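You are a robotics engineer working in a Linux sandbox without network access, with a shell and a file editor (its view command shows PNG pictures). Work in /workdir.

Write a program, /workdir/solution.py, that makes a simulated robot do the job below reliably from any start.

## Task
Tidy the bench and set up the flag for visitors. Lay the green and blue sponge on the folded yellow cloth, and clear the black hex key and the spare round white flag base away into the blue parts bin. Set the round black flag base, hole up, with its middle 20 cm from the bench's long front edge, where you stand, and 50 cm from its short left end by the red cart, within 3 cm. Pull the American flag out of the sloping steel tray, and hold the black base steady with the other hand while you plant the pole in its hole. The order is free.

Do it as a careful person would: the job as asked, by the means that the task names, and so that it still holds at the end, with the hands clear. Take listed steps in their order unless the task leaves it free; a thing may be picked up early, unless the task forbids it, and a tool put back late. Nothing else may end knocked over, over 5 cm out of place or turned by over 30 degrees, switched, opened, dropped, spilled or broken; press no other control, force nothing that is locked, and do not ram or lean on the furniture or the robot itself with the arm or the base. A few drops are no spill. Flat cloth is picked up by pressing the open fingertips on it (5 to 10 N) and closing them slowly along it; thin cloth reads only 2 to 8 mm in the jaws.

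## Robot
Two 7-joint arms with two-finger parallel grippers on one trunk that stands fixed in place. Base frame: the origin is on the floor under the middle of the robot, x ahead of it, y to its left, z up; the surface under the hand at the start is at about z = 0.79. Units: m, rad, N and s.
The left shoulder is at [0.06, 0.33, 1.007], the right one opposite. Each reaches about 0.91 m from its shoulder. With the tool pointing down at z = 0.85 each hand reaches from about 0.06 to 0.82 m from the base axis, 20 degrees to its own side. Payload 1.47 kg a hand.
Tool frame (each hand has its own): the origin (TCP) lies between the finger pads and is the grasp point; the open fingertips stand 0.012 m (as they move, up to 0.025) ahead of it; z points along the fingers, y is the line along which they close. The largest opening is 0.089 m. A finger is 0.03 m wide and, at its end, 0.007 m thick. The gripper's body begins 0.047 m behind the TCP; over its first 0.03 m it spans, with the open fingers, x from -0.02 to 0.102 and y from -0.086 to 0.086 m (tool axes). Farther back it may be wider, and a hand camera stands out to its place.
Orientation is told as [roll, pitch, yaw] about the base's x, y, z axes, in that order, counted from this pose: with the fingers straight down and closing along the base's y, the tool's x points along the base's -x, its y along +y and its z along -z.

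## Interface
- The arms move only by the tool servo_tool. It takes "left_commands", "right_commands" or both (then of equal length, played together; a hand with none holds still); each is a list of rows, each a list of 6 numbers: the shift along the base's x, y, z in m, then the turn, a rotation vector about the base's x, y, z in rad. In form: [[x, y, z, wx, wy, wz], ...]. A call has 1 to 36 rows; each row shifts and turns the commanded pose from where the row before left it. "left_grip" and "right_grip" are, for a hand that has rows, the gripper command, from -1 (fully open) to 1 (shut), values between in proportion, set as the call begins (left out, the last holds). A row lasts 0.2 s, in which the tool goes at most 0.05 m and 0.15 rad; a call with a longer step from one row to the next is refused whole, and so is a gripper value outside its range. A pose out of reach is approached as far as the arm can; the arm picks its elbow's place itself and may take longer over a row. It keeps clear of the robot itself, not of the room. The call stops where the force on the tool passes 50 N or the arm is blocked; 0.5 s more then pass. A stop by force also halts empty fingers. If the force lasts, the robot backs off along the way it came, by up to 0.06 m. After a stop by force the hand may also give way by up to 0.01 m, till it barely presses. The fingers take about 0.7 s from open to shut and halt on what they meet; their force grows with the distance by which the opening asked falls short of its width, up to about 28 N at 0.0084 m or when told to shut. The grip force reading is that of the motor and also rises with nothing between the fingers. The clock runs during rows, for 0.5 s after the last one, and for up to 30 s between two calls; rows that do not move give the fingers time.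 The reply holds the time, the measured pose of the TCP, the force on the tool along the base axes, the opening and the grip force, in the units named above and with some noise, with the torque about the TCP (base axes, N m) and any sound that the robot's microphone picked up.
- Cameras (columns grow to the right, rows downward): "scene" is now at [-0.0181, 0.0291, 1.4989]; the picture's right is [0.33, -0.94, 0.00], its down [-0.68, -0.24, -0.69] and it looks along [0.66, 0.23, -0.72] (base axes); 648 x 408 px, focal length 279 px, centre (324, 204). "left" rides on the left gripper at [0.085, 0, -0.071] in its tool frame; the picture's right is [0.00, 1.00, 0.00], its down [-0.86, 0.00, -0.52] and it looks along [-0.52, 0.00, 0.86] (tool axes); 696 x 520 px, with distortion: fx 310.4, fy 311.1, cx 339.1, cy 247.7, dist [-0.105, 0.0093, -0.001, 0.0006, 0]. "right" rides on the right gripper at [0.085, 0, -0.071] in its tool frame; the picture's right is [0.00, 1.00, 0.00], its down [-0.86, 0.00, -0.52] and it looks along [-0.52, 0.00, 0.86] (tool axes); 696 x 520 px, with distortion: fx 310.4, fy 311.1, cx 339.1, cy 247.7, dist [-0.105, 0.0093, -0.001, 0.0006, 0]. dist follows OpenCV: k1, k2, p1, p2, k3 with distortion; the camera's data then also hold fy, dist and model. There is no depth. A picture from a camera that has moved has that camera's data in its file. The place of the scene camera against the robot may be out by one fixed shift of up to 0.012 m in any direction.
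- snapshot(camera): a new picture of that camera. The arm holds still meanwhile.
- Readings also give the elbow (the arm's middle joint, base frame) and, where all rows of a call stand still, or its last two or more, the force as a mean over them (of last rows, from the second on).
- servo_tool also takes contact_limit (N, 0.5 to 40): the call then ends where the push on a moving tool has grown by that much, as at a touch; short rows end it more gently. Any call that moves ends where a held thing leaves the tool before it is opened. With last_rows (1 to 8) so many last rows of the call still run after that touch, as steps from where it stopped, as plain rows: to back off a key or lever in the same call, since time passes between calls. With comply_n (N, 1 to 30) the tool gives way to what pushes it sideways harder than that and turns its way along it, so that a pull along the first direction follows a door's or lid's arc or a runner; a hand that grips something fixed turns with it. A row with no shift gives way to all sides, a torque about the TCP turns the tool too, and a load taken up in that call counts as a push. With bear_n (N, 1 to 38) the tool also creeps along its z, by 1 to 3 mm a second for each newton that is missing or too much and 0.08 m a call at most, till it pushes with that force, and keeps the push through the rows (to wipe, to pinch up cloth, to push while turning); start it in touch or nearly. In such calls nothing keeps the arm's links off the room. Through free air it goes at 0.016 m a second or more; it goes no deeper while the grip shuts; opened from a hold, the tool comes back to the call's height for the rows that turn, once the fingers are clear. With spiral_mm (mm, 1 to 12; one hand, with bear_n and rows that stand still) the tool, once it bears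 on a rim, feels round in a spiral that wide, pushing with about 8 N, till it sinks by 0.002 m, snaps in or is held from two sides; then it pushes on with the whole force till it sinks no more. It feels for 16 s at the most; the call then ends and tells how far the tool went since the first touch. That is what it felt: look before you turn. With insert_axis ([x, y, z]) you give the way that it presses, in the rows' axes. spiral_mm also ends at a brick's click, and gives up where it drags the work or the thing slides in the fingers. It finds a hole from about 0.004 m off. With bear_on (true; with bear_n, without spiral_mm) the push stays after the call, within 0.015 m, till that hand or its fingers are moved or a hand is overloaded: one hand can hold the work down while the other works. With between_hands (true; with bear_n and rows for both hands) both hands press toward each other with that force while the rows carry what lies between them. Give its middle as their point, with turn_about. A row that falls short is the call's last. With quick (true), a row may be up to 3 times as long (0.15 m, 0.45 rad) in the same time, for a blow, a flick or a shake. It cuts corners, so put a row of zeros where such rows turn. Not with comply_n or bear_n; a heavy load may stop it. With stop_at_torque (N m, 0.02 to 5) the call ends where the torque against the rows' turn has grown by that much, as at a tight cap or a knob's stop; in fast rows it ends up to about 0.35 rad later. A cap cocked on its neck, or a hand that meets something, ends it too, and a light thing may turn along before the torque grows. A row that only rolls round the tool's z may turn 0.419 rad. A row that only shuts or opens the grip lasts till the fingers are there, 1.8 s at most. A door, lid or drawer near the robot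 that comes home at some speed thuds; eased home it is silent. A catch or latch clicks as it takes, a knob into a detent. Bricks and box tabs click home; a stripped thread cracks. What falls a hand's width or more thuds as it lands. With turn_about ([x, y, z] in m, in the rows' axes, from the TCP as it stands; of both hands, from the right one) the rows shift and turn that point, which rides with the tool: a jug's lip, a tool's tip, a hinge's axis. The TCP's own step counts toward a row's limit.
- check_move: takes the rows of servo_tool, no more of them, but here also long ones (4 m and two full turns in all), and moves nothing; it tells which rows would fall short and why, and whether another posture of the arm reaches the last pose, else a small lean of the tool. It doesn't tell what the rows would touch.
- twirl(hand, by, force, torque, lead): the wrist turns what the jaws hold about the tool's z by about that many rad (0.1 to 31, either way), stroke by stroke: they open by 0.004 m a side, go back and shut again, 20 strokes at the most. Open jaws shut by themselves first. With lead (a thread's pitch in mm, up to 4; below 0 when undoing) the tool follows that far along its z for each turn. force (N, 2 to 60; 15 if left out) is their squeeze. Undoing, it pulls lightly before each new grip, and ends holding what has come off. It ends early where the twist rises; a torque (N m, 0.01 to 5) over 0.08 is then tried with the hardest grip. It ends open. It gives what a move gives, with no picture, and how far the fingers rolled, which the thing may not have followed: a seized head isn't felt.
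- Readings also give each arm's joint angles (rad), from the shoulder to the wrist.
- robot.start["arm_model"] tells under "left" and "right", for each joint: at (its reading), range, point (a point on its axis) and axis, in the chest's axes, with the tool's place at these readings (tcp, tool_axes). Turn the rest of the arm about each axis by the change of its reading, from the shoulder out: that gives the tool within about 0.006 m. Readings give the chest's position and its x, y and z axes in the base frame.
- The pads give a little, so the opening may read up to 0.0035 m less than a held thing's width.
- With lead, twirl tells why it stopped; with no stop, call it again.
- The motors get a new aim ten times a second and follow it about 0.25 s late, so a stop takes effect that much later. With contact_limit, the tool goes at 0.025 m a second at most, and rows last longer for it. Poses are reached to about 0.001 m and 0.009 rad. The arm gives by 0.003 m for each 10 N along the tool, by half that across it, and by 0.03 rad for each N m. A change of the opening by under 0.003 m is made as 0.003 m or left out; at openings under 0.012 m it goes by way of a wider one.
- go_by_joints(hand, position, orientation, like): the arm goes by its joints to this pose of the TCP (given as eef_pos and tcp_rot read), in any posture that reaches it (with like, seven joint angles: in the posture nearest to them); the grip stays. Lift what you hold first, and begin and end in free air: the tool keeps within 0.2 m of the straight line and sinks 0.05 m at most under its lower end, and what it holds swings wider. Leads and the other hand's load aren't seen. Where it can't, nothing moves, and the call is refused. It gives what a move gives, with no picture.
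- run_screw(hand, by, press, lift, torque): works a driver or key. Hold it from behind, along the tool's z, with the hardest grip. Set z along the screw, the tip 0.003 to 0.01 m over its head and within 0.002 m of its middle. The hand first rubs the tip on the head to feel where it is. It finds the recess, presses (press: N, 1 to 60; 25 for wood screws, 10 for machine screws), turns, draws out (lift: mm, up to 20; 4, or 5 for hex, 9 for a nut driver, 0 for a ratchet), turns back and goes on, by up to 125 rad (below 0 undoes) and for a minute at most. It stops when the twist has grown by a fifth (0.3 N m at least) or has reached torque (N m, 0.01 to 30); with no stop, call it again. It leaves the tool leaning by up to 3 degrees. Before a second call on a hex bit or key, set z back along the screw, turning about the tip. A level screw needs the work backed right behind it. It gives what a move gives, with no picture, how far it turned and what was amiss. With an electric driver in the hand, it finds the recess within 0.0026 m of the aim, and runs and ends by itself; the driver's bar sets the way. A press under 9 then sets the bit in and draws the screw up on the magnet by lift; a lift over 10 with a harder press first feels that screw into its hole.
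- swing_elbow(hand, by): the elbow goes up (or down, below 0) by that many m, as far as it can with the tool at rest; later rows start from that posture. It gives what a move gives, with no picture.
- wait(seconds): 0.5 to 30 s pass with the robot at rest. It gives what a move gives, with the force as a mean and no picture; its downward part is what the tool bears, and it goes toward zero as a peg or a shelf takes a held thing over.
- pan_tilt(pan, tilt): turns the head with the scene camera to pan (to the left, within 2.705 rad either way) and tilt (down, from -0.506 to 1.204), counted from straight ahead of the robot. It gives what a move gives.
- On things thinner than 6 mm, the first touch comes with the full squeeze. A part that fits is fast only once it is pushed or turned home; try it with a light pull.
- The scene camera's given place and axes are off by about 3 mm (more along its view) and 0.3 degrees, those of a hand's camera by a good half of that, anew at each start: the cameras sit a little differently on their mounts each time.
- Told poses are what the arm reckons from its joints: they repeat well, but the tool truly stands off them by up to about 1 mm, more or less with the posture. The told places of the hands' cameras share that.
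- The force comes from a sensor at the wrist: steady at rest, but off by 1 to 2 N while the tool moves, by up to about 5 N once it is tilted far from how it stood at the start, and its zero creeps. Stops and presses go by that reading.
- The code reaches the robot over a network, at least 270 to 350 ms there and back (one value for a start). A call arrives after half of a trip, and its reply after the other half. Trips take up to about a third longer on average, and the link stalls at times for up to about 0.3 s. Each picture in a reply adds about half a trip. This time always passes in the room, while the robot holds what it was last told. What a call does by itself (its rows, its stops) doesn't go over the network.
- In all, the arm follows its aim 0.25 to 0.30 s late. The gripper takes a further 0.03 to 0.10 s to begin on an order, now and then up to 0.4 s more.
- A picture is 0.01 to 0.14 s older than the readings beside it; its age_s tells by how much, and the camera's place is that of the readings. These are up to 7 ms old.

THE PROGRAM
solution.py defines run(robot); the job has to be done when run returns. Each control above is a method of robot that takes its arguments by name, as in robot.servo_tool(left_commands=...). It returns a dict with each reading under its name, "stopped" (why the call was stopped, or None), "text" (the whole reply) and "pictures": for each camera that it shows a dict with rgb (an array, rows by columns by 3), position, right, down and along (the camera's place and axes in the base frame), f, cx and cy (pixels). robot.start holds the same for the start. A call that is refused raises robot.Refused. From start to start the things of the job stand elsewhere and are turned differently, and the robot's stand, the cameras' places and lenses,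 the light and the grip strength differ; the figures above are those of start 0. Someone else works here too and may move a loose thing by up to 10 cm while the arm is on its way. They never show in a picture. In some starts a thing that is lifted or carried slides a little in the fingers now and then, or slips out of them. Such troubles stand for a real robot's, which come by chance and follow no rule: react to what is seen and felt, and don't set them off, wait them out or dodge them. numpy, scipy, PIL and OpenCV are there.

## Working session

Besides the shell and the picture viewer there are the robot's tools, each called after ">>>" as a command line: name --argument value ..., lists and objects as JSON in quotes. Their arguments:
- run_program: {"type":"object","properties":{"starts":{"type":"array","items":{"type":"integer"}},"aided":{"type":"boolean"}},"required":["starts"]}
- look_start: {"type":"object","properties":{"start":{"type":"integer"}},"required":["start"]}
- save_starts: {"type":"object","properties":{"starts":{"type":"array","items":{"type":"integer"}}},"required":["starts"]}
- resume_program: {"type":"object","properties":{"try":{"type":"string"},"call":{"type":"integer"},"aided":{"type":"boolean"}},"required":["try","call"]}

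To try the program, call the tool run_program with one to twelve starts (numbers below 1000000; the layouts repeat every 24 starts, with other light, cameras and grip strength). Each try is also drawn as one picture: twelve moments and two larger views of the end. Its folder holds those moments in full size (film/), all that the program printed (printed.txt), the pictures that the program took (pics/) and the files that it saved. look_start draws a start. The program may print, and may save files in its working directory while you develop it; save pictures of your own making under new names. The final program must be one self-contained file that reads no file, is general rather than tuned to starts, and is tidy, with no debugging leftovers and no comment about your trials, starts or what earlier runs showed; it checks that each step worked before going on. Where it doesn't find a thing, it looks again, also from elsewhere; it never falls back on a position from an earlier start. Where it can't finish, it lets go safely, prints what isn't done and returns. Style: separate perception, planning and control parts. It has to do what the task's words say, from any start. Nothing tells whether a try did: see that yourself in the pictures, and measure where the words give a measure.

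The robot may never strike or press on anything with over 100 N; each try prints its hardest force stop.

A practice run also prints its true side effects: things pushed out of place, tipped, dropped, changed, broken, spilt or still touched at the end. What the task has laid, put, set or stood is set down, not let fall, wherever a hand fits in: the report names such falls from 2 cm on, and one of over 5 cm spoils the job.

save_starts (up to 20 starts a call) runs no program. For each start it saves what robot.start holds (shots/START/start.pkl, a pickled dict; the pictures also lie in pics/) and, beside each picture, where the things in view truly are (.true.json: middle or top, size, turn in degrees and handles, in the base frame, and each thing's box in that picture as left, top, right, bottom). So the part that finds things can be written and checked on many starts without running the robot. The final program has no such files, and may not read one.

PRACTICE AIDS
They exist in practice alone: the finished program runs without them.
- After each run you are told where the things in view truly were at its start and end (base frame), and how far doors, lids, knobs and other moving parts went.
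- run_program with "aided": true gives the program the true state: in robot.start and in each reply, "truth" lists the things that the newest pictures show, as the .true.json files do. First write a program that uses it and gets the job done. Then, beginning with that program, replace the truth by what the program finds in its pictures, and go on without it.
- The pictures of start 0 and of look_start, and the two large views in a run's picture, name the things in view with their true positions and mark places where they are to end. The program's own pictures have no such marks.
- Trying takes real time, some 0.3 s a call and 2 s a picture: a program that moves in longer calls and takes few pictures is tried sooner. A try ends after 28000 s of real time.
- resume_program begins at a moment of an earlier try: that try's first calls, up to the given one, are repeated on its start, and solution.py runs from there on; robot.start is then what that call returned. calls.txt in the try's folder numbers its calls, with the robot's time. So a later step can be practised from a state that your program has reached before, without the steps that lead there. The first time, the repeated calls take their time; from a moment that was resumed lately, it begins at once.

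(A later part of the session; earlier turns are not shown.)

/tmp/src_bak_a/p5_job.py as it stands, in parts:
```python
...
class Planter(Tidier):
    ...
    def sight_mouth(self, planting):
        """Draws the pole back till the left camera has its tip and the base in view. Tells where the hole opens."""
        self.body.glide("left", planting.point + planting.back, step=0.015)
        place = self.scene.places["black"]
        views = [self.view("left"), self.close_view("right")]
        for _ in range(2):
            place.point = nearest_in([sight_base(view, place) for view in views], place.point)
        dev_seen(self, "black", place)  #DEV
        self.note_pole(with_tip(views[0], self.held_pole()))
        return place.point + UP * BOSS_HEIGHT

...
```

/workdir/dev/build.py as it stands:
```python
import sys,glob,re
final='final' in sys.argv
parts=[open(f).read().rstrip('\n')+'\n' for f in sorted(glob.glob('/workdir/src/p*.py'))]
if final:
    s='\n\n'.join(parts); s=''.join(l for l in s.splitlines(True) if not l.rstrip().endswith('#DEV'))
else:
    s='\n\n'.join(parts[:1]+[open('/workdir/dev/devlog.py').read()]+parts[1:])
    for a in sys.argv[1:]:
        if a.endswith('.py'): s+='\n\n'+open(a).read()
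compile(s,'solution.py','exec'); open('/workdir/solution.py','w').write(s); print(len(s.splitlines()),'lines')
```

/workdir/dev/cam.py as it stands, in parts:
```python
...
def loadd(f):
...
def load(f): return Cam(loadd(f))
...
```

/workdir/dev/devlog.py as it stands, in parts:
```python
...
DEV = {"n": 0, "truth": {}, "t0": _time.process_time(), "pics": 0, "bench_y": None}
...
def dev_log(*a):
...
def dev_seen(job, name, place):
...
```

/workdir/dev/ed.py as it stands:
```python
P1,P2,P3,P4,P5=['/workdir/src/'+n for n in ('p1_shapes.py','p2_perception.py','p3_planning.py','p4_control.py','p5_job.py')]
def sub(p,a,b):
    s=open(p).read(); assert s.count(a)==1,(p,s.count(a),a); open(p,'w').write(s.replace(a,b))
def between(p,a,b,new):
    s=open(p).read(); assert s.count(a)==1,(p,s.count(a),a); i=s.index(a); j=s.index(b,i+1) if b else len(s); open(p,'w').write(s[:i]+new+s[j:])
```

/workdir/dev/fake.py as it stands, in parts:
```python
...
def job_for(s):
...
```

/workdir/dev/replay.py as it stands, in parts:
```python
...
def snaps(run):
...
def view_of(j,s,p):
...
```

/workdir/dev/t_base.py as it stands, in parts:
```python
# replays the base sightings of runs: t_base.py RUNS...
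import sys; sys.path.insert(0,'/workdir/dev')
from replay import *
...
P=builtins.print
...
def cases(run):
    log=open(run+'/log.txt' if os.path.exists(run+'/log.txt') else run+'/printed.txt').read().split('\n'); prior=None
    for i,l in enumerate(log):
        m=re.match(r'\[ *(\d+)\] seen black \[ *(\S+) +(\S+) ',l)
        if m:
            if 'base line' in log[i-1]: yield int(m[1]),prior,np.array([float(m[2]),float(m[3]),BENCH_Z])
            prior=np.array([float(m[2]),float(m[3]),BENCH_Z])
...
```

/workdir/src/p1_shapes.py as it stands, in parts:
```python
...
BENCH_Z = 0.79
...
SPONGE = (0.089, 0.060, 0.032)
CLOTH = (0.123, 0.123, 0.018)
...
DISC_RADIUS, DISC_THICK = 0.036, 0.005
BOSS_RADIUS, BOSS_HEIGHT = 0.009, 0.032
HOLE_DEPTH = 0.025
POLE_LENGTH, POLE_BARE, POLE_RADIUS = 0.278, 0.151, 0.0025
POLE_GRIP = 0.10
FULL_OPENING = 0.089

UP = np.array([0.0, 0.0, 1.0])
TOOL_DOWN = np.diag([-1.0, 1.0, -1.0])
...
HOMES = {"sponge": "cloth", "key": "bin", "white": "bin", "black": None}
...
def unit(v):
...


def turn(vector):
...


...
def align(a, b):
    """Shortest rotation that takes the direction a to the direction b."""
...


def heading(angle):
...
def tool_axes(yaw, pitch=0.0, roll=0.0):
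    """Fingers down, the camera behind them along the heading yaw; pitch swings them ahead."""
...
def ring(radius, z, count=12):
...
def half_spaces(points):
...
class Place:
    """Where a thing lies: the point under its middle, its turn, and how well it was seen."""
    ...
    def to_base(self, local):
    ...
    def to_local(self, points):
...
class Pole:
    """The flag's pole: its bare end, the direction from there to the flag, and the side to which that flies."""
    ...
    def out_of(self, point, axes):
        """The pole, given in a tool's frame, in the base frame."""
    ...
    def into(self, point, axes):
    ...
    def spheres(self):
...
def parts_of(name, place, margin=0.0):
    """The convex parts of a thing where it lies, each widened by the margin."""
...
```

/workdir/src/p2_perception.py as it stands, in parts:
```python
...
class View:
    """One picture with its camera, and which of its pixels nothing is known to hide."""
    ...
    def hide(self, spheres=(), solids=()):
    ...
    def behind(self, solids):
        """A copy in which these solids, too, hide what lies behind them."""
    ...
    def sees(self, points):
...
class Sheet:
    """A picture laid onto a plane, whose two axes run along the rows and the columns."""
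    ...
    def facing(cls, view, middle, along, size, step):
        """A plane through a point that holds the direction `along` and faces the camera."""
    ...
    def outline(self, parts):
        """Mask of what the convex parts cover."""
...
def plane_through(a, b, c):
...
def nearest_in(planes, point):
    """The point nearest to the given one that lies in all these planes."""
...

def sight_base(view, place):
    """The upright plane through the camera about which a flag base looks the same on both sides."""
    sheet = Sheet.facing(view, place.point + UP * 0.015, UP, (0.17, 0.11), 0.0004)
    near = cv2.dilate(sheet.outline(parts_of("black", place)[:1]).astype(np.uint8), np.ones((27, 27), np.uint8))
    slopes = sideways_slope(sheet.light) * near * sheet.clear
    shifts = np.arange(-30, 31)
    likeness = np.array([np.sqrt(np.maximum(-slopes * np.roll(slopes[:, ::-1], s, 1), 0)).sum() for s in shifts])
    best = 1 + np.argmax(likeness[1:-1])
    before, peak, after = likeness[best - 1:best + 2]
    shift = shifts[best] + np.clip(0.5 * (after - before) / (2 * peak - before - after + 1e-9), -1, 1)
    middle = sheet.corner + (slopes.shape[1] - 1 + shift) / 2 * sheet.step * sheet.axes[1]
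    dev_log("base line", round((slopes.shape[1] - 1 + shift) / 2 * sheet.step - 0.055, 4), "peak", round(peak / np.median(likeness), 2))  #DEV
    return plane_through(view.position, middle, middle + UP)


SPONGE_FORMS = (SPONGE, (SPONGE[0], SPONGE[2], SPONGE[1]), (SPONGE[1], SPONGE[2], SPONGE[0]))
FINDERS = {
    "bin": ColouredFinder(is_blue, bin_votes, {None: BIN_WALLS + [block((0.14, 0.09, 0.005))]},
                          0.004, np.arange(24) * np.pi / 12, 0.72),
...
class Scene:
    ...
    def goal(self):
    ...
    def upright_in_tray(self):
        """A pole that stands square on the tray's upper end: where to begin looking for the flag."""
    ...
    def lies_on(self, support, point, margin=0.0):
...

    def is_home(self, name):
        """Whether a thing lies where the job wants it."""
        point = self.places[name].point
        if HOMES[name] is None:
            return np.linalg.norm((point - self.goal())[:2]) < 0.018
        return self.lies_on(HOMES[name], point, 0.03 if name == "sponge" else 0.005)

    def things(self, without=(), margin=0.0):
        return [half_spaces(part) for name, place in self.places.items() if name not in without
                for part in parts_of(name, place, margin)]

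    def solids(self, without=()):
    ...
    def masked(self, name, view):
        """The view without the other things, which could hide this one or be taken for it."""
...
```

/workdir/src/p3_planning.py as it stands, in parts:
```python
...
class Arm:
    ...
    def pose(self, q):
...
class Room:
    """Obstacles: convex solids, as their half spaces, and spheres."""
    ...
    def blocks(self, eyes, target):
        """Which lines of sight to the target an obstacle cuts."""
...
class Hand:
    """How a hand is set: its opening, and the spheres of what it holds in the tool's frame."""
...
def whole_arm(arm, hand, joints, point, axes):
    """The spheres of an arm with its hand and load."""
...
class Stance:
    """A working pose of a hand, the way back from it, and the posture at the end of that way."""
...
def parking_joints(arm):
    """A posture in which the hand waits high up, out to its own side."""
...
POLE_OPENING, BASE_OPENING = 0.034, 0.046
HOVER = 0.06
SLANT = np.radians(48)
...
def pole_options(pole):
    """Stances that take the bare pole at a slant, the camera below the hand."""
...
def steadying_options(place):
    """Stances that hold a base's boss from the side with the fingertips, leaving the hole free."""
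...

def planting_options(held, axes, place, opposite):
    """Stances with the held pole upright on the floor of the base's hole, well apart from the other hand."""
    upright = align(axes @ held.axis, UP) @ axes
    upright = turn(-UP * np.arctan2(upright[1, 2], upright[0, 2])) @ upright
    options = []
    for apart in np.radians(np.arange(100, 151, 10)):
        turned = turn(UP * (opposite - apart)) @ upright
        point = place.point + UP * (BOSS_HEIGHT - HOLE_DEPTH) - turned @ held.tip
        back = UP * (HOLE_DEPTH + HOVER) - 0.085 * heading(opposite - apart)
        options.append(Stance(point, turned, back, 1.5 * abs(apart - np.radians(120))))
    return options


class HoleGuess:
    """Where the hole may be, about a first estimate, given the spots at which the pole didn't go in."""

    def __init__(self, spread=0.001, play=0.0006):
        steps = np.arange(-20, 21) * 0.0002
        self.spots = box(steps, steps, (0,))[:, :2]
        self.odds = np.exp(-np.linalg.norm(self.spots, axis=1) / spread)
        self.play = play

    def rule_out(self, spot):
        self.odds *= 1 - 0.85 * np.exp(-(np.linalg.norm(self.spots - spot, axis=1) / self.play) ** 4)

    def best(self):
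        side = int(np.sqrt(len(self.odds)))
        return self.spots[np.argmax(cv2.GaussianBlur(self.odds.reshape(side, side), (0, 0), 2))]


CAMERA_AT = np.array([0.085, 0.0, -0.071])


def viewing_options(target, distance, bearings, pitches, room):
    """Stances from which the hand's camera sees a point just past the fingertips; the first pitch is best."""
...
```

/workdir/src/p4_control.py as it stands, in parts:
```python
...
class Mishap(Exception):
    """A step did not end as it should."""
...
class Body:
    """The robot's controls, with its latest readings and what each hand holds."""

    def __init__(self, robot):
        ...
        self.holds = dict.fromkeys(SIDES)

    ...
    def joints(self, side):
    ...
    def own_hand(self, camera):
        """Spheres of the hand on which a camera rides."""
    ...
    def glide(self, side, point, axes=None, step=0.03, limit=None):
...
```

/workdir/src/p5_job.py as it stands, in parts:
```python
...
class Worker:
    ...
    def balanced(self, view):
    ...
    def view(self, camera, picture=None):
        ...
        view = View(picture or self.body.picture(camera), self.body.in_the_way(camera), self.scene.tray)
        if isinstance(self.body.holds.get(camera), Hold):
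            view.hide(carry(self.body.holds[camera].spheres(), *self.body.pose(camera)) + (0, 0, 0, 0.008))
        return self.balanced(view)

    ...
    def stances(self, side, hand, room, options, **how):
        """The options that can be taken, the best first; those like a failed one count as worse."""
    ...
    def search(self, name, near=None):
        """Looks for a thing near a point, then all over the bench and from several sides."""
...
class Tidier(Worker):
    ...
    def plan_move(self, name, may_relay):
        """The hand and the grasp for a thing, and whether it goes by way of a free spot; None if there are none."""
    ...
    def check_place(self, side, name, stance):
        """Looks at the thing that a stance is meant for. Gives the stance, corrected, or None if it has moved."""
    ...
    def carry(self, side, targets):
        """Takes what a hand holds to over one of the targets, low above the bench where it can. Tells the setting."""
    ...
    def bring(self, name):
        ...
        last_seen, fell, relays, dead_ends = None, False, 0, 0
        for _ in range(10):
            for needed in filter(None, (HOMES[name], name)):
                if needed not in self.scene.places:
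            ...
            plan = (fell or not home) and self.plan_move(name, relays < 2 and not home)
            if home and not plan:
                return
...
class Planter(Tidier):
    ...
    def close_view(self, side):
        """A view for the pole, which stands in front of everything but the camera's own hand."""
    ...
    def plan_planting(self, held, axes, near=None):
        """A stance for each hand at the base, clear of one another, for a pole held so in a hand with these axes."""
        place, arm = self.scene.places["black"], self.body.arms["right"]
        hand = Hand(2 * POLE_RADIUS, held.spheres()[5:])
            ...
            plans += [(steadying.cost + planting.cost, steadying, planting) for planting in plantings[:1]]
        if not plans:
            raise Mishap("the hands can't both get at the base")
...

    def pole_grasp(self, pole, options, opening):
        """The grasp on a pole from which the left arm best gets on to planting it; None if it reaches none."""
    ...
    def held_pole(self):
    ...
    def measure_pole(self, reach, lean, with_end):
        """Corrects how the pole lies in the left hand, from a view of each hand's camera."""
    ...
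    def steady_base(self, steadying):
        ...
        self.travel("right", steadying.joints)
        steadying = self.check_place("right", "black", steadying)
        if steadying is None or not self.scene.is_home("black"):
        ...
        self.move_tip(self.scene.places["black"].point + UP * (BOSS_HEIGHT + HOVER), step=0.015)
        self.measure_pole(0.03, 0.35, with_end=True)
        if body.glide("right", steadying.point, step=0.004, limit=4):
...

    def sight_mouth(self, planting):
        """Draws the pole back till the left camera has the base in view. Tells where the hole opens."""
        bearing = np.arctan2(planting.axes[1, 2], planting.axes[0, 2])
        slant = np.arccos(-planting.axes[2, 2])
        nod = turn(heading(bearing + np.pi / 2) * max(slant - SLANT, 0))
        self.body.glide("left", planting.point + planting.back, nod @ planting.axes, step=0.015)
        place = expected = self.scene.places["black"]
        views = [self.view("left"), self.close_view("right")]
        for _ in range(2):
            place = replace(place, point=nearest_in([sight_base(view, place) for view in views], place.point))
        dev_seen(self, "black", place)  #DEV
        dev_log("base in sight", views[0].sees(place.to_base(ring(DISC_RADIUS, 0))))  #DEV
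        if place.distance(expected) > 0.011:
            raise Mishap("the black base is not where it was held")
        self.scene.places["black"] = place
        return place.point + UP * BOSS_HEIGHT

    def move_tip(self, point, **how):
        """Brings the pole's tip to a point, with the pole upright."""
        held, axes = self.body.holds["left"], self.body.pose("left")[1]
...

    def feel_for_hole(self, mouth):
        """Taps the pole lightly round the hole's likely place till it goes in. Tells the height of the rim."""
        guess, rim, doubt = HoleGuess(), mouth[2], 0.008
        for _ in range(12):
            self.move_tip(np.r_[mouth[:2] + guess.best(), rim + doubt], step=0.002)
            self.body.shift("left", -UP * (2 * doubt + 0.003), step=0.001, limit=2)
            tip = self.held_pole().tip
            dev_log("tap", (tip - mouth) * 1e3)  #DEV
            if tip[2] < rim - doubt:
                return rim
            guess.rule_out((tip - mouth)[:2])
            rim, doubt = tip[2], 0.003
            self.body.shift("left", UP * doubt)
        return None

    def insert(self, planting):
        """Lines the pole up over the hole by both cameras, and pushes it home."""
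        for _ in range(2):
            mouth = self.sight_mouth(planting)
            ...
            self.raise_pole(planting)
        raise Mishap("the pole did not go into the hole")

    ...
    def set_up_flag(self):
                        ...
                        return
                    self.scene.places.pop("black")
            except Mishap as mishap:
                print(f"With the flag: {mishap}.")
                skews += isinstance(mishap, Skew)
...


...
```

View /tmp/m.png

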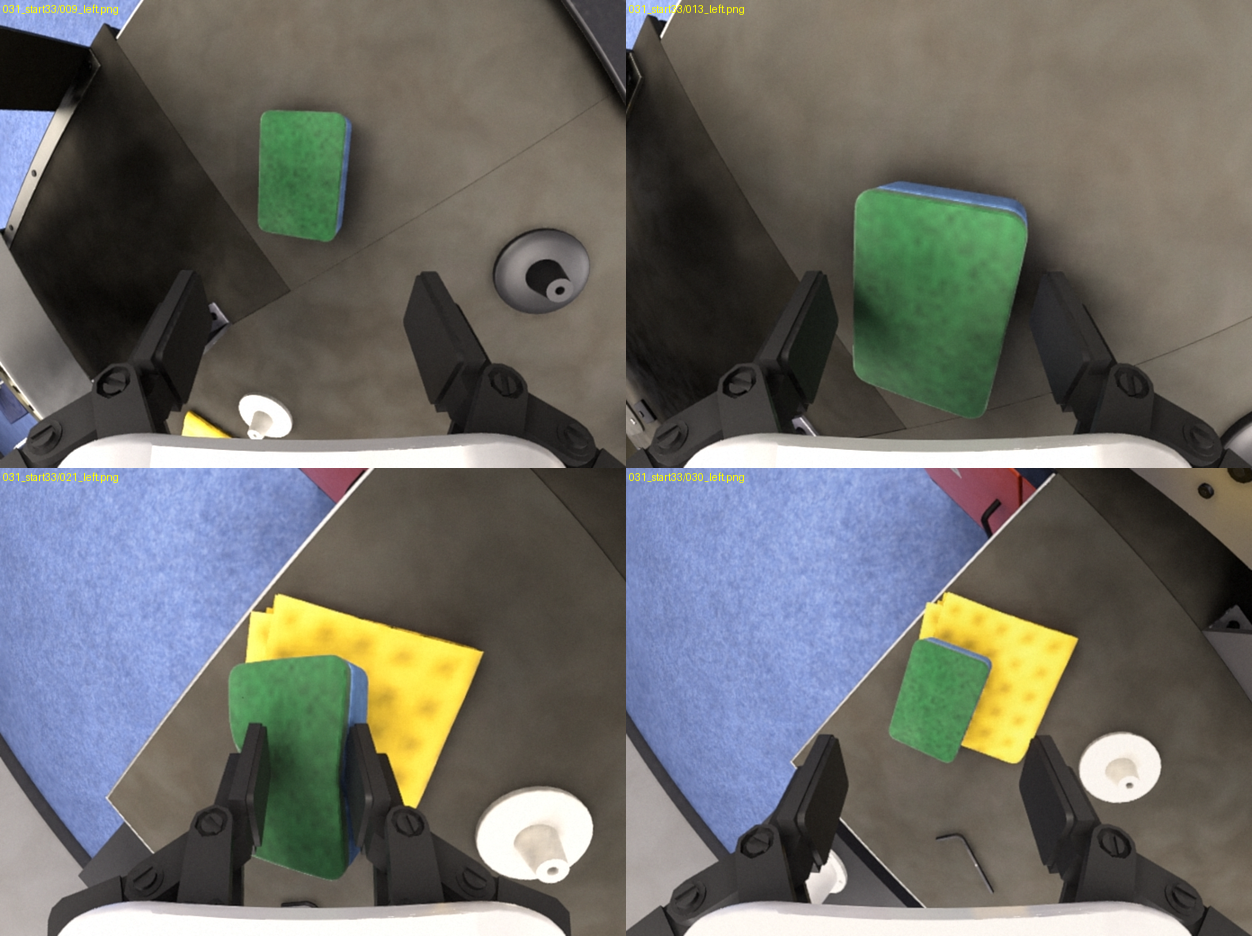

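```bash
cd /workdir; cat > dev/t_base2.py <<'EOF'
import sys; sys.path.insert(0,'/workdir/dev')
from t_base import *
import os
if not os.path.exists('/tmp/base_cases.pkl'):
    C=[]
    for run in sorted(glob.glob('runs/0[123]*')):
        if not os.path.exists(run+'/log.txt') and not os.path.exists(run+'/printed.txt'): continue
        try: cs=list(cases(run))
        except Exception as e: continue
        if not cs: continue
        j=job_for(int(run.split('start')[-1])%24); sn={n:(s,p) for n,s,p in snaps(run)}
        for n,prior,old in cs:
            if n-1 not in sn or n not in sn: continue
            try:
                v,cam,st=view_of(j,*sn[n-1]); h=st['holds']['left']
                if cam!='left' or 'tip' not in h: continue
                pole=Pole(h['tip'],h['axis'],np.array([1.,0,0])).out_of(*j.body.pose('left'))
                hole=np.array(S.DEV['truth']['hole']['top']); hole[2]=BENCH_Z
                v.hide(pole.spheres()+(0,0,0,0.003)); v=v.behind([half_spaces(p) for p in parts_of('bin',j.scene.places['bin'],0.005)])
                st2=pickle.load(open(sn[n][0],'rb')); j.body.readings=st2['readings']
                r=j.balanced(View(loadd(sn[n][1]),j.body.own_hand('right')))
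                C.append((run[5:],n,hole,v,r))
            except Exception as e: P(run,n,e)
    pickle.dump(C,open('/tmp/base_cases.pkl','wb'))
C=pickle.load(open('/tmp/base_cases.pkl','rb')); P(len(C))
def sight(view,place,reach,wy):
    sheet=Sheet.facing(view,place.point+UP*0.015,UP,(0.17,0.13),0.0004)
    near=sheet.outline(parts_of("black",place,0.003+reach)[:1])&sheet.clear
    sm=cv2.GaussianBlur(sheet.light,(0,0),0.8,sigmaY=1.5)
    gx=cv2.Sobel(sm,cv2.CV_32F,1,0)/8*near; gy=cv2.Sobel(sm,cv2.CV_32F,0,1)/8*near
    m=int(2*reach/sheet.step); shifts=np.arange(-m,m+1)
    if wy==2:
        z=gx+1j*gy; mag=np.abs(z)+1e-9
        def L(s):
            o=np.roll(-np.conj(z[:,::-1]),s,1); pr=z*np.conj(o); a=np.abs(pr)+1e-12
            return (np.sqrt(a)*np.maximum(pr.real/a,0)**4*np.abs(gx)/mag).sum()
        like=np.array([L(s) for s in shifts])
    else:
        like=np.array([np.sqrt(np.maximum(-gx*np.roll(gx[:,::-1],s,1)+wy*gy*np.roll(gy[:,::-1],s,1),0)).sum() for s in shifts])
    best=1+np.argmax(like[1:-1]); b,p,a=like[best-1:best+2]
    shift=shifts[best]+np.clip(0.5*(a-b)/(2*p-b-a+1e-9),-1,1)
    middle=sheet.corner+(gx.shape[1]-1+shift)/2*sheet.step*sheet.axes[1]
    return plane_through(view.position,middle,middle+UP),p/np.median(like)
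rng=np.random.default_rng(0)
for run,n,hole,v,r in C:
    out=[]
    for view in (v,r):
      for wy in (0,2):
        errs=[]
        side=unit(np.cross(UP,hole-view.position)); fw=np.cross(side,UP)
        for lat,al in ((0,0),(0.009,0.004),(-0.009,0.004),(0.005,-0.006),(-0.005,-0.006)):
            pl=Place(hole+lat*side+al*fw)
            for reach in (0.014,0.004):
                plane,pk=sight(view,pl,reach,wy); pl=replace(pl,point=nearest_in([plane],pl.point))
                if lat==0 and reach>0.01: pk0=pk
            errs.append((plane[:3]@hole+plane[3])*1e3)
        out.append(f'{errs[0]:5.2f} spread {np.ptp(errs):5.2f} pk {pk0:.2f}')
    P(run,n,f'{v.sees(Place(hole).to_base(ring(DISC_RADIUS,0.003,24))):.2f}',' | '.join(out),flush=True)
EOF
time python3 dev/t_base2.py 2>&1 | grep -v '^\['
```

```text
40
013_start0 123 0.25 -1.17 spread  0.54 pk 2.04 | -1.10 spread  0.63 pk 4.02 | -2.02 spread  0.05 pk 2.39 | -1.98 spread  0.05 pk 3.76
015_start0 21 0.88 -1.71 spread  0.03 pk 3.54 | -1.73 spread  0.02 pk 6.47 | -1.85 spread  0.05 pk 2.63 | -1.81 spread  0.04 pk 4.19
017_start0 27 0.79 -1.81 spread  0.04 pk 2.89 | -1.87 spread  0.05 pk 4.33 | -1.37 spread  0.06 pk 1.76 | -1.39 spread  0.07 pk 2.66
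017_start0 41 0.79 -1.98 spread  0.04 pk 2.81 | -2.04 spread  0.05 pk 3.90 | -1.22 spread  0.07 pk 1.78 | -1.26 spread  0.08 pk 2.70
017_start0 91 0.75 -2.19 spread  0.05 pk 2.55 | -2.24 spread  0.07 pk 3.72 | -1.65 spread  0.06 pk 1.77 | -1.72 spread  0.06 pk 2.76
017_start0 112 0.79 -1.39 spread  0.14 pk 2.63 | -1.39 spread  0.15 pk 3.56 | -1.10 spread  0.08 pk 2.65 | -1.18 spread  0.04 pk 3.66
018_start1 110 0.79 -1.28 spread  0.10 pk 3.19 | -1.32 spread  0.09 pk 4.47 | -3.30 spread  0.06 pk 1.82 | -3.31 spread  0.08 pk 3.10
018_start2 166 0.79  0.23 spread  0.07 pk 2.71 |  0.23 spread  0.07 pk 3.86 | -1.51 spread  0.08 pk 2.39 | -1.55 spread  0.09 pk 3.66
018_start3 113 0.75  1.88 spread  0.10 pk 2.64 |  1.84 spread  0.12 pk 4.11 |  0.74 spread  0.05 pk 2.25 |  0.73 spread  0.04 pk 3.25
018_start4 144 0.62 -1.26 spread  0.08 pk 1.70 | -1.23 spread  0.09 pk 2.04 |  3.12 spread  0.04 pk 2.36 |  3.12 spread  0.04 pk 3.47
018_start5 111 0.79  0.42 spread  0.07 pk 2.91 |  0.41 spread  0.07 pk 4.82 | -1.22 spread  0.38 pk 1.80 | -1.18 spread  0.38 pk 2.52
018_start6 101 0.75 -1.17 spread  0.02 pk 2.74 | -1.20 spread  0.03 pk 4.14 |  1.05 spread  0.07 pk 1.74 |  0.92 spread  0.06 pk 2.54
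019_start0 144 0.79 -1.59 spread  0.05 pk 2.72 | -1.67 spread  0.08 pk 3.78 | -1.42 spread  0.15 pk 1.79 | -1.45 spread  0.08 pk 2.98
/workdir/dev/t_base2.py:43: RuntimeWarning: divide by zero encountered in scalar divide
  return plane_through(view.position,middle,middle+UP),p/np.median(like)
/workdir/dev/t_base2.py:43: RuntimeWarning: invalid value encountered in scalar divide
  return plane_through(view.position,middle,middle+UP),p/np.median(like)
019_start10 121 0.00 -6.33 spread 10.36 pk inf | -5.32 spread 11.18 pk inf |  0.82 spread  0.04 pk 1.72 |  0.74 spread  0.04 pk 2.25
019_start11 124 0.79  0.99 spread  0.10 pk 2.45 |  0.96 spread  0.14 pk 3.70 |  3.20 spread  0.19 pk 2.19 |  3.13 spread  0.18 pk 2.89
019_start7 101 0.75  1.39 spread  0.12 pk 2.15 |  1.24 spread  0.08 pk 2.84 | -0.11 spread  0.08 pk 2.02 | -0.18 spread  0.08 pk 2.88
019_start8 91 0.54  1.74 spread 21.02 pk 2.22 |  1.64 spread  0.01 pk 3.03 | -0.05 spread  0.06 pk 2.08 | -0.05 spread  0.08 pk 2.84
022_start10 128 0.08 -1.98 spread  0.51 pk 8.29 | -2.09 spread  0.45 pk 14.94 |  0.93 spread  0.10 pk 1.67 |  0.79 spread  0.13 pk 2.24
022_start11 132 0.79  1.56 spread  0.09 pk 2.45 |  1.54 spread  0.11 pk 3.57 |  2.79 spread  0.24 pk 2.14 |  2.78 spread  0.32 pk 2.70
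022_start3 134 0.71  6.61 spread  5.37 pk 2.36 |  6.62 spread  5.45 pk 3.75 |  1.11 spread  0.25 pk 1.93 |  1.07 spread  0.20 pk 3.10
022_start3 145 0.00 -17.94 spread 17.42 pk nan | -17.94 spread 17.42 pk nan |  0.47 spread  0.19 pk 1.97 |  0.42 spread  0.21 pk 3.19
022_start4 122 0.71 -2.23 spread  0.16 pk 2.35 | -2.23 spread  0.15 pk 2.98 |  3.58 spread  0.06 pk 2.27 |  3.55 spread  0.03 pk 3.28
022_start8 121 0.58  1.65 spread 21.06 pk 2.41 |  1.60 spread  0.01 pk 3.20 | -0.63 spread  0.06 pk 2.06 | -0.65 spread  0.06 pk 2.81
022_start9 105 0.79  0.60 spread  0.10 pk 2.90 |  0.51 spread  0.14 pk 3.96 | -1.56 spread  0.03 pk 1.78 | -1.59 spread  0.07 pk 3.11
027_start3 40 0.83  2.01 spread  0.04 pk 2.50 |  1.98 spread  0.06 pk 3.64 |  0.34 spread  0.11 pk 2.08 |  0.30 spread  0.16 pk 3.35
029_start9 63 0.79  0.51 spread  0.08 pk 2.63 |  0.42 spread  0.12 pk 3.36 | -0.96 spread  0.05 pk 1.82 | -0.99 spread  0.06 pk 3.21
030_start8 59 0.67  1.29 spread  0.13 pk 3.49 |  1.29 spread  0.14 pk 5.63 | -0.21 spread  0.04 pk 2.08 | -0.23 spread  0.06 pk 2.87
031_start24 112 0.79 -2.67 spread  0.16 pk 2.56 | -2.68 spread  0.18 pk 3.73 |  2.14 spread  0.02 pk 3.14 |  2.07 spread  0.03 pk 4.44
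031_start25 104 0.79 -0.57 spread  0.13 pk 2.74 | -0.68 spread  0.19 pk 3.61 |  0.28 spread  0.04 pk 1.97 |  0.28 spread  0.06 pk 2.88
031_start26 115 0.79  1.02 spread  0.15 pk 2.38 |  1.02 spread  0.17 pk 2.96 | -1.01 spread  0.05 pk 2.15 | -1.03 spread  0.04 pk 3.14
031_start27 104 0.75  1.24 spread  0.14 pk 2.27 |  1.17 spread  0.18 pk 3.15 |  3.08 spread  0.11 pk 1.86 |  3.03 spread  0.05 pk 2.72
031_start27 124 0.42  0.94 spread 18.91 pk 1.95 |  0.99 spread  0.05 pk 3.30 |  3.47 spread  0.04 pk 1.89 |  3.44 spread  0.03 pk 2.70
031_start28 118 0.62  0.59 spread  0.10 pk 1.63 |  0.58 spread  0.11 pk 2.10 | -1.60 spread  0.05 pk 2.34 | -1.66 spread  0.06 pk 3.36
031_start29 111 0.79  1.13 spread  0.04 pk 2.93 |  1.12 spread  0.05 pk 4.95 | -0.20 spread  0.22 pk 1.70 | -0.16 spread  0.30 pk 2.45
031_start30 105 0.79  0.69 spread  0.04 pk 2.50 |  0.60 spread  0.02 pk 3.36 | -3.53 spread  0.14 pk 1.65 | -3.72 spread  0.05 pk 2.48
031_start31 105 0.79  2.60 spread  0.14 pk 2.94 |  2.61 spread  0.15 pk 4.10 | -0.44 spread  0.02 pk 2.62 | -0.47 spread  0.02 pk 3.73
031_start32 111 0.67 -1.13 spread  0.10 pk 2.85 | -1.19 spread  0.12 pk 4.22 |  1.55 spread  0.06 pk 2.25 |  1.52 spread  0.10 pk 2.97
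031_start33 108 0.79  1.92 spread  0.13 pk 2.70 |  1.85 spread  0.15 pk 3.91 | -0.22 spread  0.06 pk 2.02 | -0.24 spread  0.06 pk 3.46
031_start34 140 0.00  0.30 spread  4.28 pk inf |  0.29 spread  4.84 pk inf |  0.17 spread  0.09 pk 2.03 |  0.13 spread  0.09 pk 2.85
031_start35 104 0.79 -1.14 spread  0.30 pk 2.13 | -1.25 spread  0.27 pk 2.90 | -1.36 spread  0.06 pk 2.02 | -1.37 spread  0.12 pk 3.03
real	5m23.014s
user	5m16.003s
sys	0m10.950s
```

```bash
cd /workdir; cat > /tmp/e3.py <<'EOF'
import sys; sys.path.insert(0,'/workdir/dev')
from ed import *
between(P2,'def sight_base(view, place):','\n\nSPONGE_FORMS','''def sight_base(view, place, reach):
    """The upright plane through the camera, within a reach of the place, that mirrors a flag base's edges best."""
    sheet = Sheet.facing(view, place.point + UP * 0.015, UP, (0.17, 0.13), 0.0004)
    near = sheet.outline(parts_of("black", place, 0.003 + reach)[:1]) & sheet.clear
    smooth = cv2.GaussianBlur(sheet.light, (0, 0), 0.8, sigmaY=1.5)
    edges = (cv2.Sobel(smooth, cv2.CV_32F, 1, 0) + 1j * cv2.Sobel(smooth, cv2.CV_32F, 0, 1)) * near
    rows, columns = np.nonzero(near)
    weights = np.abs(np.cos(np.angle(edges[rows, columns])))

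    def likeness(span):
        pairs = -edges[rows, columns] * edges[rows, (span - columns) % near.shape[1]]
        return np.sum(weights * np.sqrt(np.abs(pairs)) * np.maximum(np.cos(np.angle(pairs)), 0) ** 4)

    spans = near.shape[1] - 1 + np.arange(-int(2 * reach / sheet.step), int(2 * reach / sheet.step) + 1)
    scores = np.array([likeness(span) for span in spans])
    best = 1 + np.argmax(scores[1:-1])
    before, peak, after = scores[best - 1:best + 2]
    span = spans[best] + np.clip(0.5 * (after - before) / (2 * peak - before - after + 1e-9), -1, 1)
    middle = sheet.corner + span / 2 * sheet.step * sheet.axes[1]
    dev_log("base line", round(span / 2 * sheet.step - 0.065, 4), "peak", round(peak / (np.median(scores) + 1e-9), 2))  #DEV
    return plane_through(view.position, middle, middle + UP)
''')
between(P2,'    def is_home(self, name):','    def things(','''    def is_home(self, name, neatly=False):
        """Whether a thing lies where the job wants it."""
        point = self.places[name].point
        if HOMES[name] is None:
            return np.linalg.norm((point - self.goal())[:2]) < 0.018
        return self.lies_on(HOMES[name], point, 0.03 + 0.012 * neatly if name == "sponge" else 0.005)

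''')
between(P3,'def planting_options(held','\n\nclass HoleGuess','''def planting_options(held, axes, place, opposite, room):
    """Stances with the held pole upright on the floor of the base's hole, well apart from the other hand.
    Those count as better from whose way back the hand's camera sees the base."""
    upright = align(axes @ held.axis, UP) @ axes
    upright = turn(-UP * np.arctan2(upright[1, 2], upright[0, 2])) @ upright
    options = []
    for apart in np.radians(np.arange(90, 151, 10)):
        bearing = opposite - apart
        turned = turn(UP * bearing) @ upright
        point = place.point + UP * (BOSS_HEIGHT - HOLE_DEPTH) - turned @ held.tip
        back = UP * (HOLE_DEPTH + HOVER) - 0.085 * heading(bearing)
        eye = point + back + tool_axes(bearing, SLANT) @ CAMERA_AT
        rim = [place.point - DISC_RADIUS * heading(bearing + aside) for aside in (-1.4, -0.7, 0, 0.7, 1.4)]
        hidden = np.mean([room.blocks(eye[None], spot) for spot in rim])
        options.append(Stance(point, turned, back, 2 * abs(apart - np.radians(120)) + 6 * hidden))
    return options
''')
sub(P3,'''CAMERA_AT = np.array([0.085, 0.0, -0.071])


''','')
sub(P1,'''FULL_OPENING = 0.089
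''','''FULL_OPENING = 0.089
CAMERA_AT = np.array([0.085, 0.0, -0.071])
''')
between(P5,'        place, arm = self.scene.places["black"], self.body.arms["right"]','        if not plans:','''        place, arm = self.scene.places.get("black", Place(self.scene.goal())), self.body.arms["right"]
        hand, room = Hand(2 * POLE_RADIUS, held.spheres()[5:]), self.room("right", ("black", "flag"), True)
        plans = []
        for steadying in self.stances("right", Hand(BASE_OPENING), room, steadying_options(place), thorough=True):
            if plans and steadying.cost > min(plan[0] for plan in plans):
                break
            right = whole_arm(arm, Hand(2 * BOSS_RADIUS), steadying.working_joints, steadying.point, steadying.axes)
            plantings = self.stances("left", hand, Room(self.scene.solids(("black", "flag")), right),
                                     planting_options(held, axes, place, steadying.target, room), near=near)
            plans += [(steadying.cost + planting.cost, steadying, planting) for planting in plantings[:1]]
''')
EOF
python3 /tmp/e3.py; python3 dev/build.py; cat > dev/t_plant.py <<'EOF'
import sys; sys.path.insert(0,'/workdir/dev')
from fake import *
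import builtins; P=builtins.print
S.dev_log=lambda *a:None
for s in map(int,sys.argv[1:]):
    j=job_for(s); sc=j.scene; t=time.time()
    j.body.spheres=lambda side:whole_arm(j.body.arms[side],Hand(0.05),q:=parking_joints(j.body.arms[side]),*(x[0] for x in j.body.arms[side].pose(q)))
    sc.places.pop('key',None); sc.places.pop('white',None); sc.places['sponge']=Place(sc.places['cloth'].point+UP*CLOTH[2],0,1,SPONGE); sc.places['black']=Place(sc.goal())
    pole=sc.upright_in_tray(); pole.tip=sc.bench.to_base((0.467,-0.281,0.157)); sc.flag_solids=pole.parts()
    g=j.pole_grasp(pole,pole_options(pole),POLE_OPENING); sc.flag_solids=[]
    st,pl=j.plan_planting(pole.into(g.point,g.axes),g.axes,g.working_joints)
    b=np.arctan2(pl.axes[1,2],pl.axes[0,2]); room=j.room('right',('black','flag'),True); eye=pl.point+pl.back+pl.axes@CAMERA_AT
    hid=[int(room.blocks(eye[None],sc.goal()-DISC_RADIUS*heading(b+a))[0]) for a in (-1.4,-.7,0,.7,1.4)]
    P(s,'bin',sc.bench.to_local(sc.places['bin'].point).round(2),f'steady {np.degrees(st.target):.0f} c{st.cost:.2f} plant {np.degrees(b):.0f} c{pl.cost:.2f}',hid,pl.joints.round(2),f'{time.time()-t:.1f}s',flush=True)
EOF
python3 dev/t_plant.py 0 1 2 3 4 5 6 7 8 9 10 11 | grep -v '^\['
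```

```text
2374 lines
0 bin [ 0.05 -0.43  0.  ] steady 60 c0.27 plant -60 c1.58 [0, 0, 0, 0, 0] [ 0.07  0.03 -0.09  2.41 -1.65 -0.82 -2.26] 5.9s
1 bin [ 0.07 -0.58  0.  ] steady 100 c0.18 plant -20 c1.76 [0, 0, 0, 0, 0] [ 0.38 -0.18  0.41  2.41 -1.16  0.3  -1.65] 5.1s
2 bin [ 0.09 -0.33  0.  ] steady 70 c0.33 plant -60 c1.93 [0, 0, 0, 0, 0] [-0.42 -0.74 -0.07  2.78  0.86  1.21  1.25] 4.7s
3 bin [ 0.07 -0.57  0.  ] steady 120 c0.44 plant -20 c2.38 [0, 0, 0, 0, 0] [ 0.37 -0.19  0.42  2.42 -1.15  0.29 -1.65] 4.0s
4 bin [ 0.08 -0.38  0.  ] steady 80 c0.22 plant -40 c1.76 [0, 0, 0, 0, 0] [ 0.34 -0.45 -0.19  2.66  1.08  0.37  1.66] 6.0s
5 bin [ 0.08 -0.45  0.  ] steady 140 c0.19 plant 20 c1.74 [0, 0, 0, 0, 0] [ 1.01 -0.57 -0.09  2.69 -1.05  1.04 -1.29] 5.5s
6 bin [ 0.06 -0.38  0.  ] steady 120 c0.19 plant -0 c1.54 [0, 0, 0, 0, 0] [ 0.63 -0.29  0.29  2.53 -1.32  0.67 -1.2 ] 7.0s
7 bin [ 0.06 -0.52  0.  ] steady 70 c0.57 plant -50 c1.51 [0, 0, 0, 0, 0] [ 0.48 -0.13 -0.45  2.59 -1.45 -0.62 -2.32] 5.7s
8 bin [ 0.07 -0.52  0.  ] steady 100 c0.18 plant -30 c2.24 [0, 0, 0, 0, 0] [ 0.58 -0.19  0.09  2.47 -1.23  0.1  -1.8 ] 7.4s
9 bin [ 0.1  -0.66  0.  ] steady 100 c0.70 plant -20 c1.54 [0, 0, 0, 0, 0] [ 0.59 -0.44  0.21  2.66 -1.07  0.29 -1.72] 4.9s
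10 bin [ 0.1  -0.49  0.  ] steady 100 c1.65 plant -50 c6.28 [0, 0, 1, 1, 1] [0.62 0.07 0.01 2.18 1.19 0.19 1.79] 3.4s
11 bin [ 0.06 -0.58  0.  ] steady 100 c0.19 plant -20 c1.50 [0, 0, 0, 0, 0] [ 0.6  -0.45  0.21  2.67 -1.06  0.29 -1.73] 6.7s
```

```bash
cd /workdir; cat > /tmp/e4.py <<'EOF'
import sys; sys.path.insert(0,'/workdir/dev')
from ed import *
sub(P3,'+ 6 * hidden))','+ 2 * hidden))')
sub(P3,'''class HoleGuess:''','''def base_outlook(planting, place, slant):
    """The pose, as high as a planting's way back and at no greater slant, from which the camera sees the base."""
    bearing = np.arctan2(planting.axes[1, 2], planting.axes[0, 2])
    axes = turn(heading(bearing + np.pi / 2) * max(np.arccos(-planting.axes[2, 2]) - slant, 0)) @ planting.axes
    eye = axes @ CAMERA_AT
    distance = (planting.point + planting.back + eye - place.point)[2] / -axes[2, 2]
    return place.point - distance * axes[:, 2] - eye, axes


class HoleGuess:''')
sub(P5,'''        if isinstance(self.body.holds.get(camera), Hold):
            view.hide(carry(self.body.holds[camera].spheres(), *self.body.pose(camera)) + (0, 0, 0, 0.008))
''','''        hold = self.body.holds[camera]
        if hold:
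            margin = 0.003 if isinstance(hold, Pole) else 0.008
            view.hide(carry(hold.spheres(), *self.body.pose(camera)) + (0, 0, 0, margin))
''')
between(P5,'        steadying = self.check_place("right", "black", steadying)','        self.measure_pole(0.03','''        place = self.scene.places["black"]
        if self.check_place("right", "black", steadying) is None:
            raise Mishap("the black base has moved")
        self.scene.places["black"] = place
        self.move_tip(place.point + UP * (BOSS_HEIGHT + HOVER), step=0.015)
''')
between(P5,'    def sight_mouth(self, planting):','    def move_tip(','''    def sight_mouth(self, planting):
        """Draws the pole back, or tips it, till the left camera has the base in view. Tells where the hole opens."""
        place = expected = self.scene.places["black"]
        views = [self.close_view("right")]
        for slant in (SLANT, SLANT / 2):
            self.body.glide("left", *base_outlook(planting, place, slant), step=0.015)
            view = self.scene.masked("black", self.view("left"))
            dev_log("base in sight", view.sees(place.to_base(ring(DISC_RADIUS, 0, 24))))  #DEV
            if view.sees(place.to_base(ring(DISC_RADIUS, 0, 24))) > 0.2 + 0.3 * (slant == SLANT):
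                views.append(view)
                break
        for reach in (0.014, 0.004):
            place = replace(place, point=nearest_in([sight_base(view, place, reach) for view in views], place.point))
        dev_seen(self, "black", place)  #DEV
        if place.distance(expected) > 0.015:
            raise Mishap("the black base is not where it was held")
        return place.point + UP * BOSS_HEIGHT

''')
between(P5,'    def feel_for_hole(self, mouth):','    def insert(','''    def feel_for_hole(self, mouth):
        """Taps the rim on both sides of the hole's likely place, so that the pole can't pass beside the boss,
        then round that place till the pole goes in. Tells the height of the rim; None if it failed."""
        guess, rim, doubt = HoleGuess(), mouth[2], 0.008
        aside = 0.004 * unit(self.body.pose("right")[1][:2, 2])
        for probe in [aside, -aside] + [None] * 12:
            self.move_tip(np.r_[mouth[:2] + (guess.best() if probe is None else probe), rim + doubt], step=0.002)
            self.body.shift("left", -UP * (2 * doubt + 0.003), step=0.001, limit=2)
            tip = self.held_pole().tip
            dev_log("tap", (tip - mouth) * 1e3)  #DEV
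            if tip[2] < rim - doubt:
                return rim if probe is None else None
            guess.rule_out((tip - mouth)[:2])
            rim, doubt = tip[2], 0.003
            self.body.shift("left", UP * doubt)
        return None

''')
sub(P5,'''        raise Mishap("the pole did not go into the hole")''','''        self.failed.append(planting)
        raise Mishap("the pole did not go into the hole")''')
sub(P5,'''                        return
                    self.scene.places.pop("black")
''','''                        return
''')
between(P5,'        for _ in range(10):\n            for needed','            if home and not plan','''        for tries in range(10):
            for needed in filter(None, (HOMES[name], name)):
                if needed not in self.scene.places:
                    self.search(needed, last_seen)
            home = self.scene.is_home(name)
            wanted = fell or not self.scene.is_home(name, neatly=tries < 3)
            plan = wanted and self.plan_move(name, relays < 2 and not home)
''')
EOF
python3 /tmp/e4.py; python3 dev/build.py; grep -n "self.view(" src/p5_job.py | grep -v "side\|left"
```

```text
2390 lines
```

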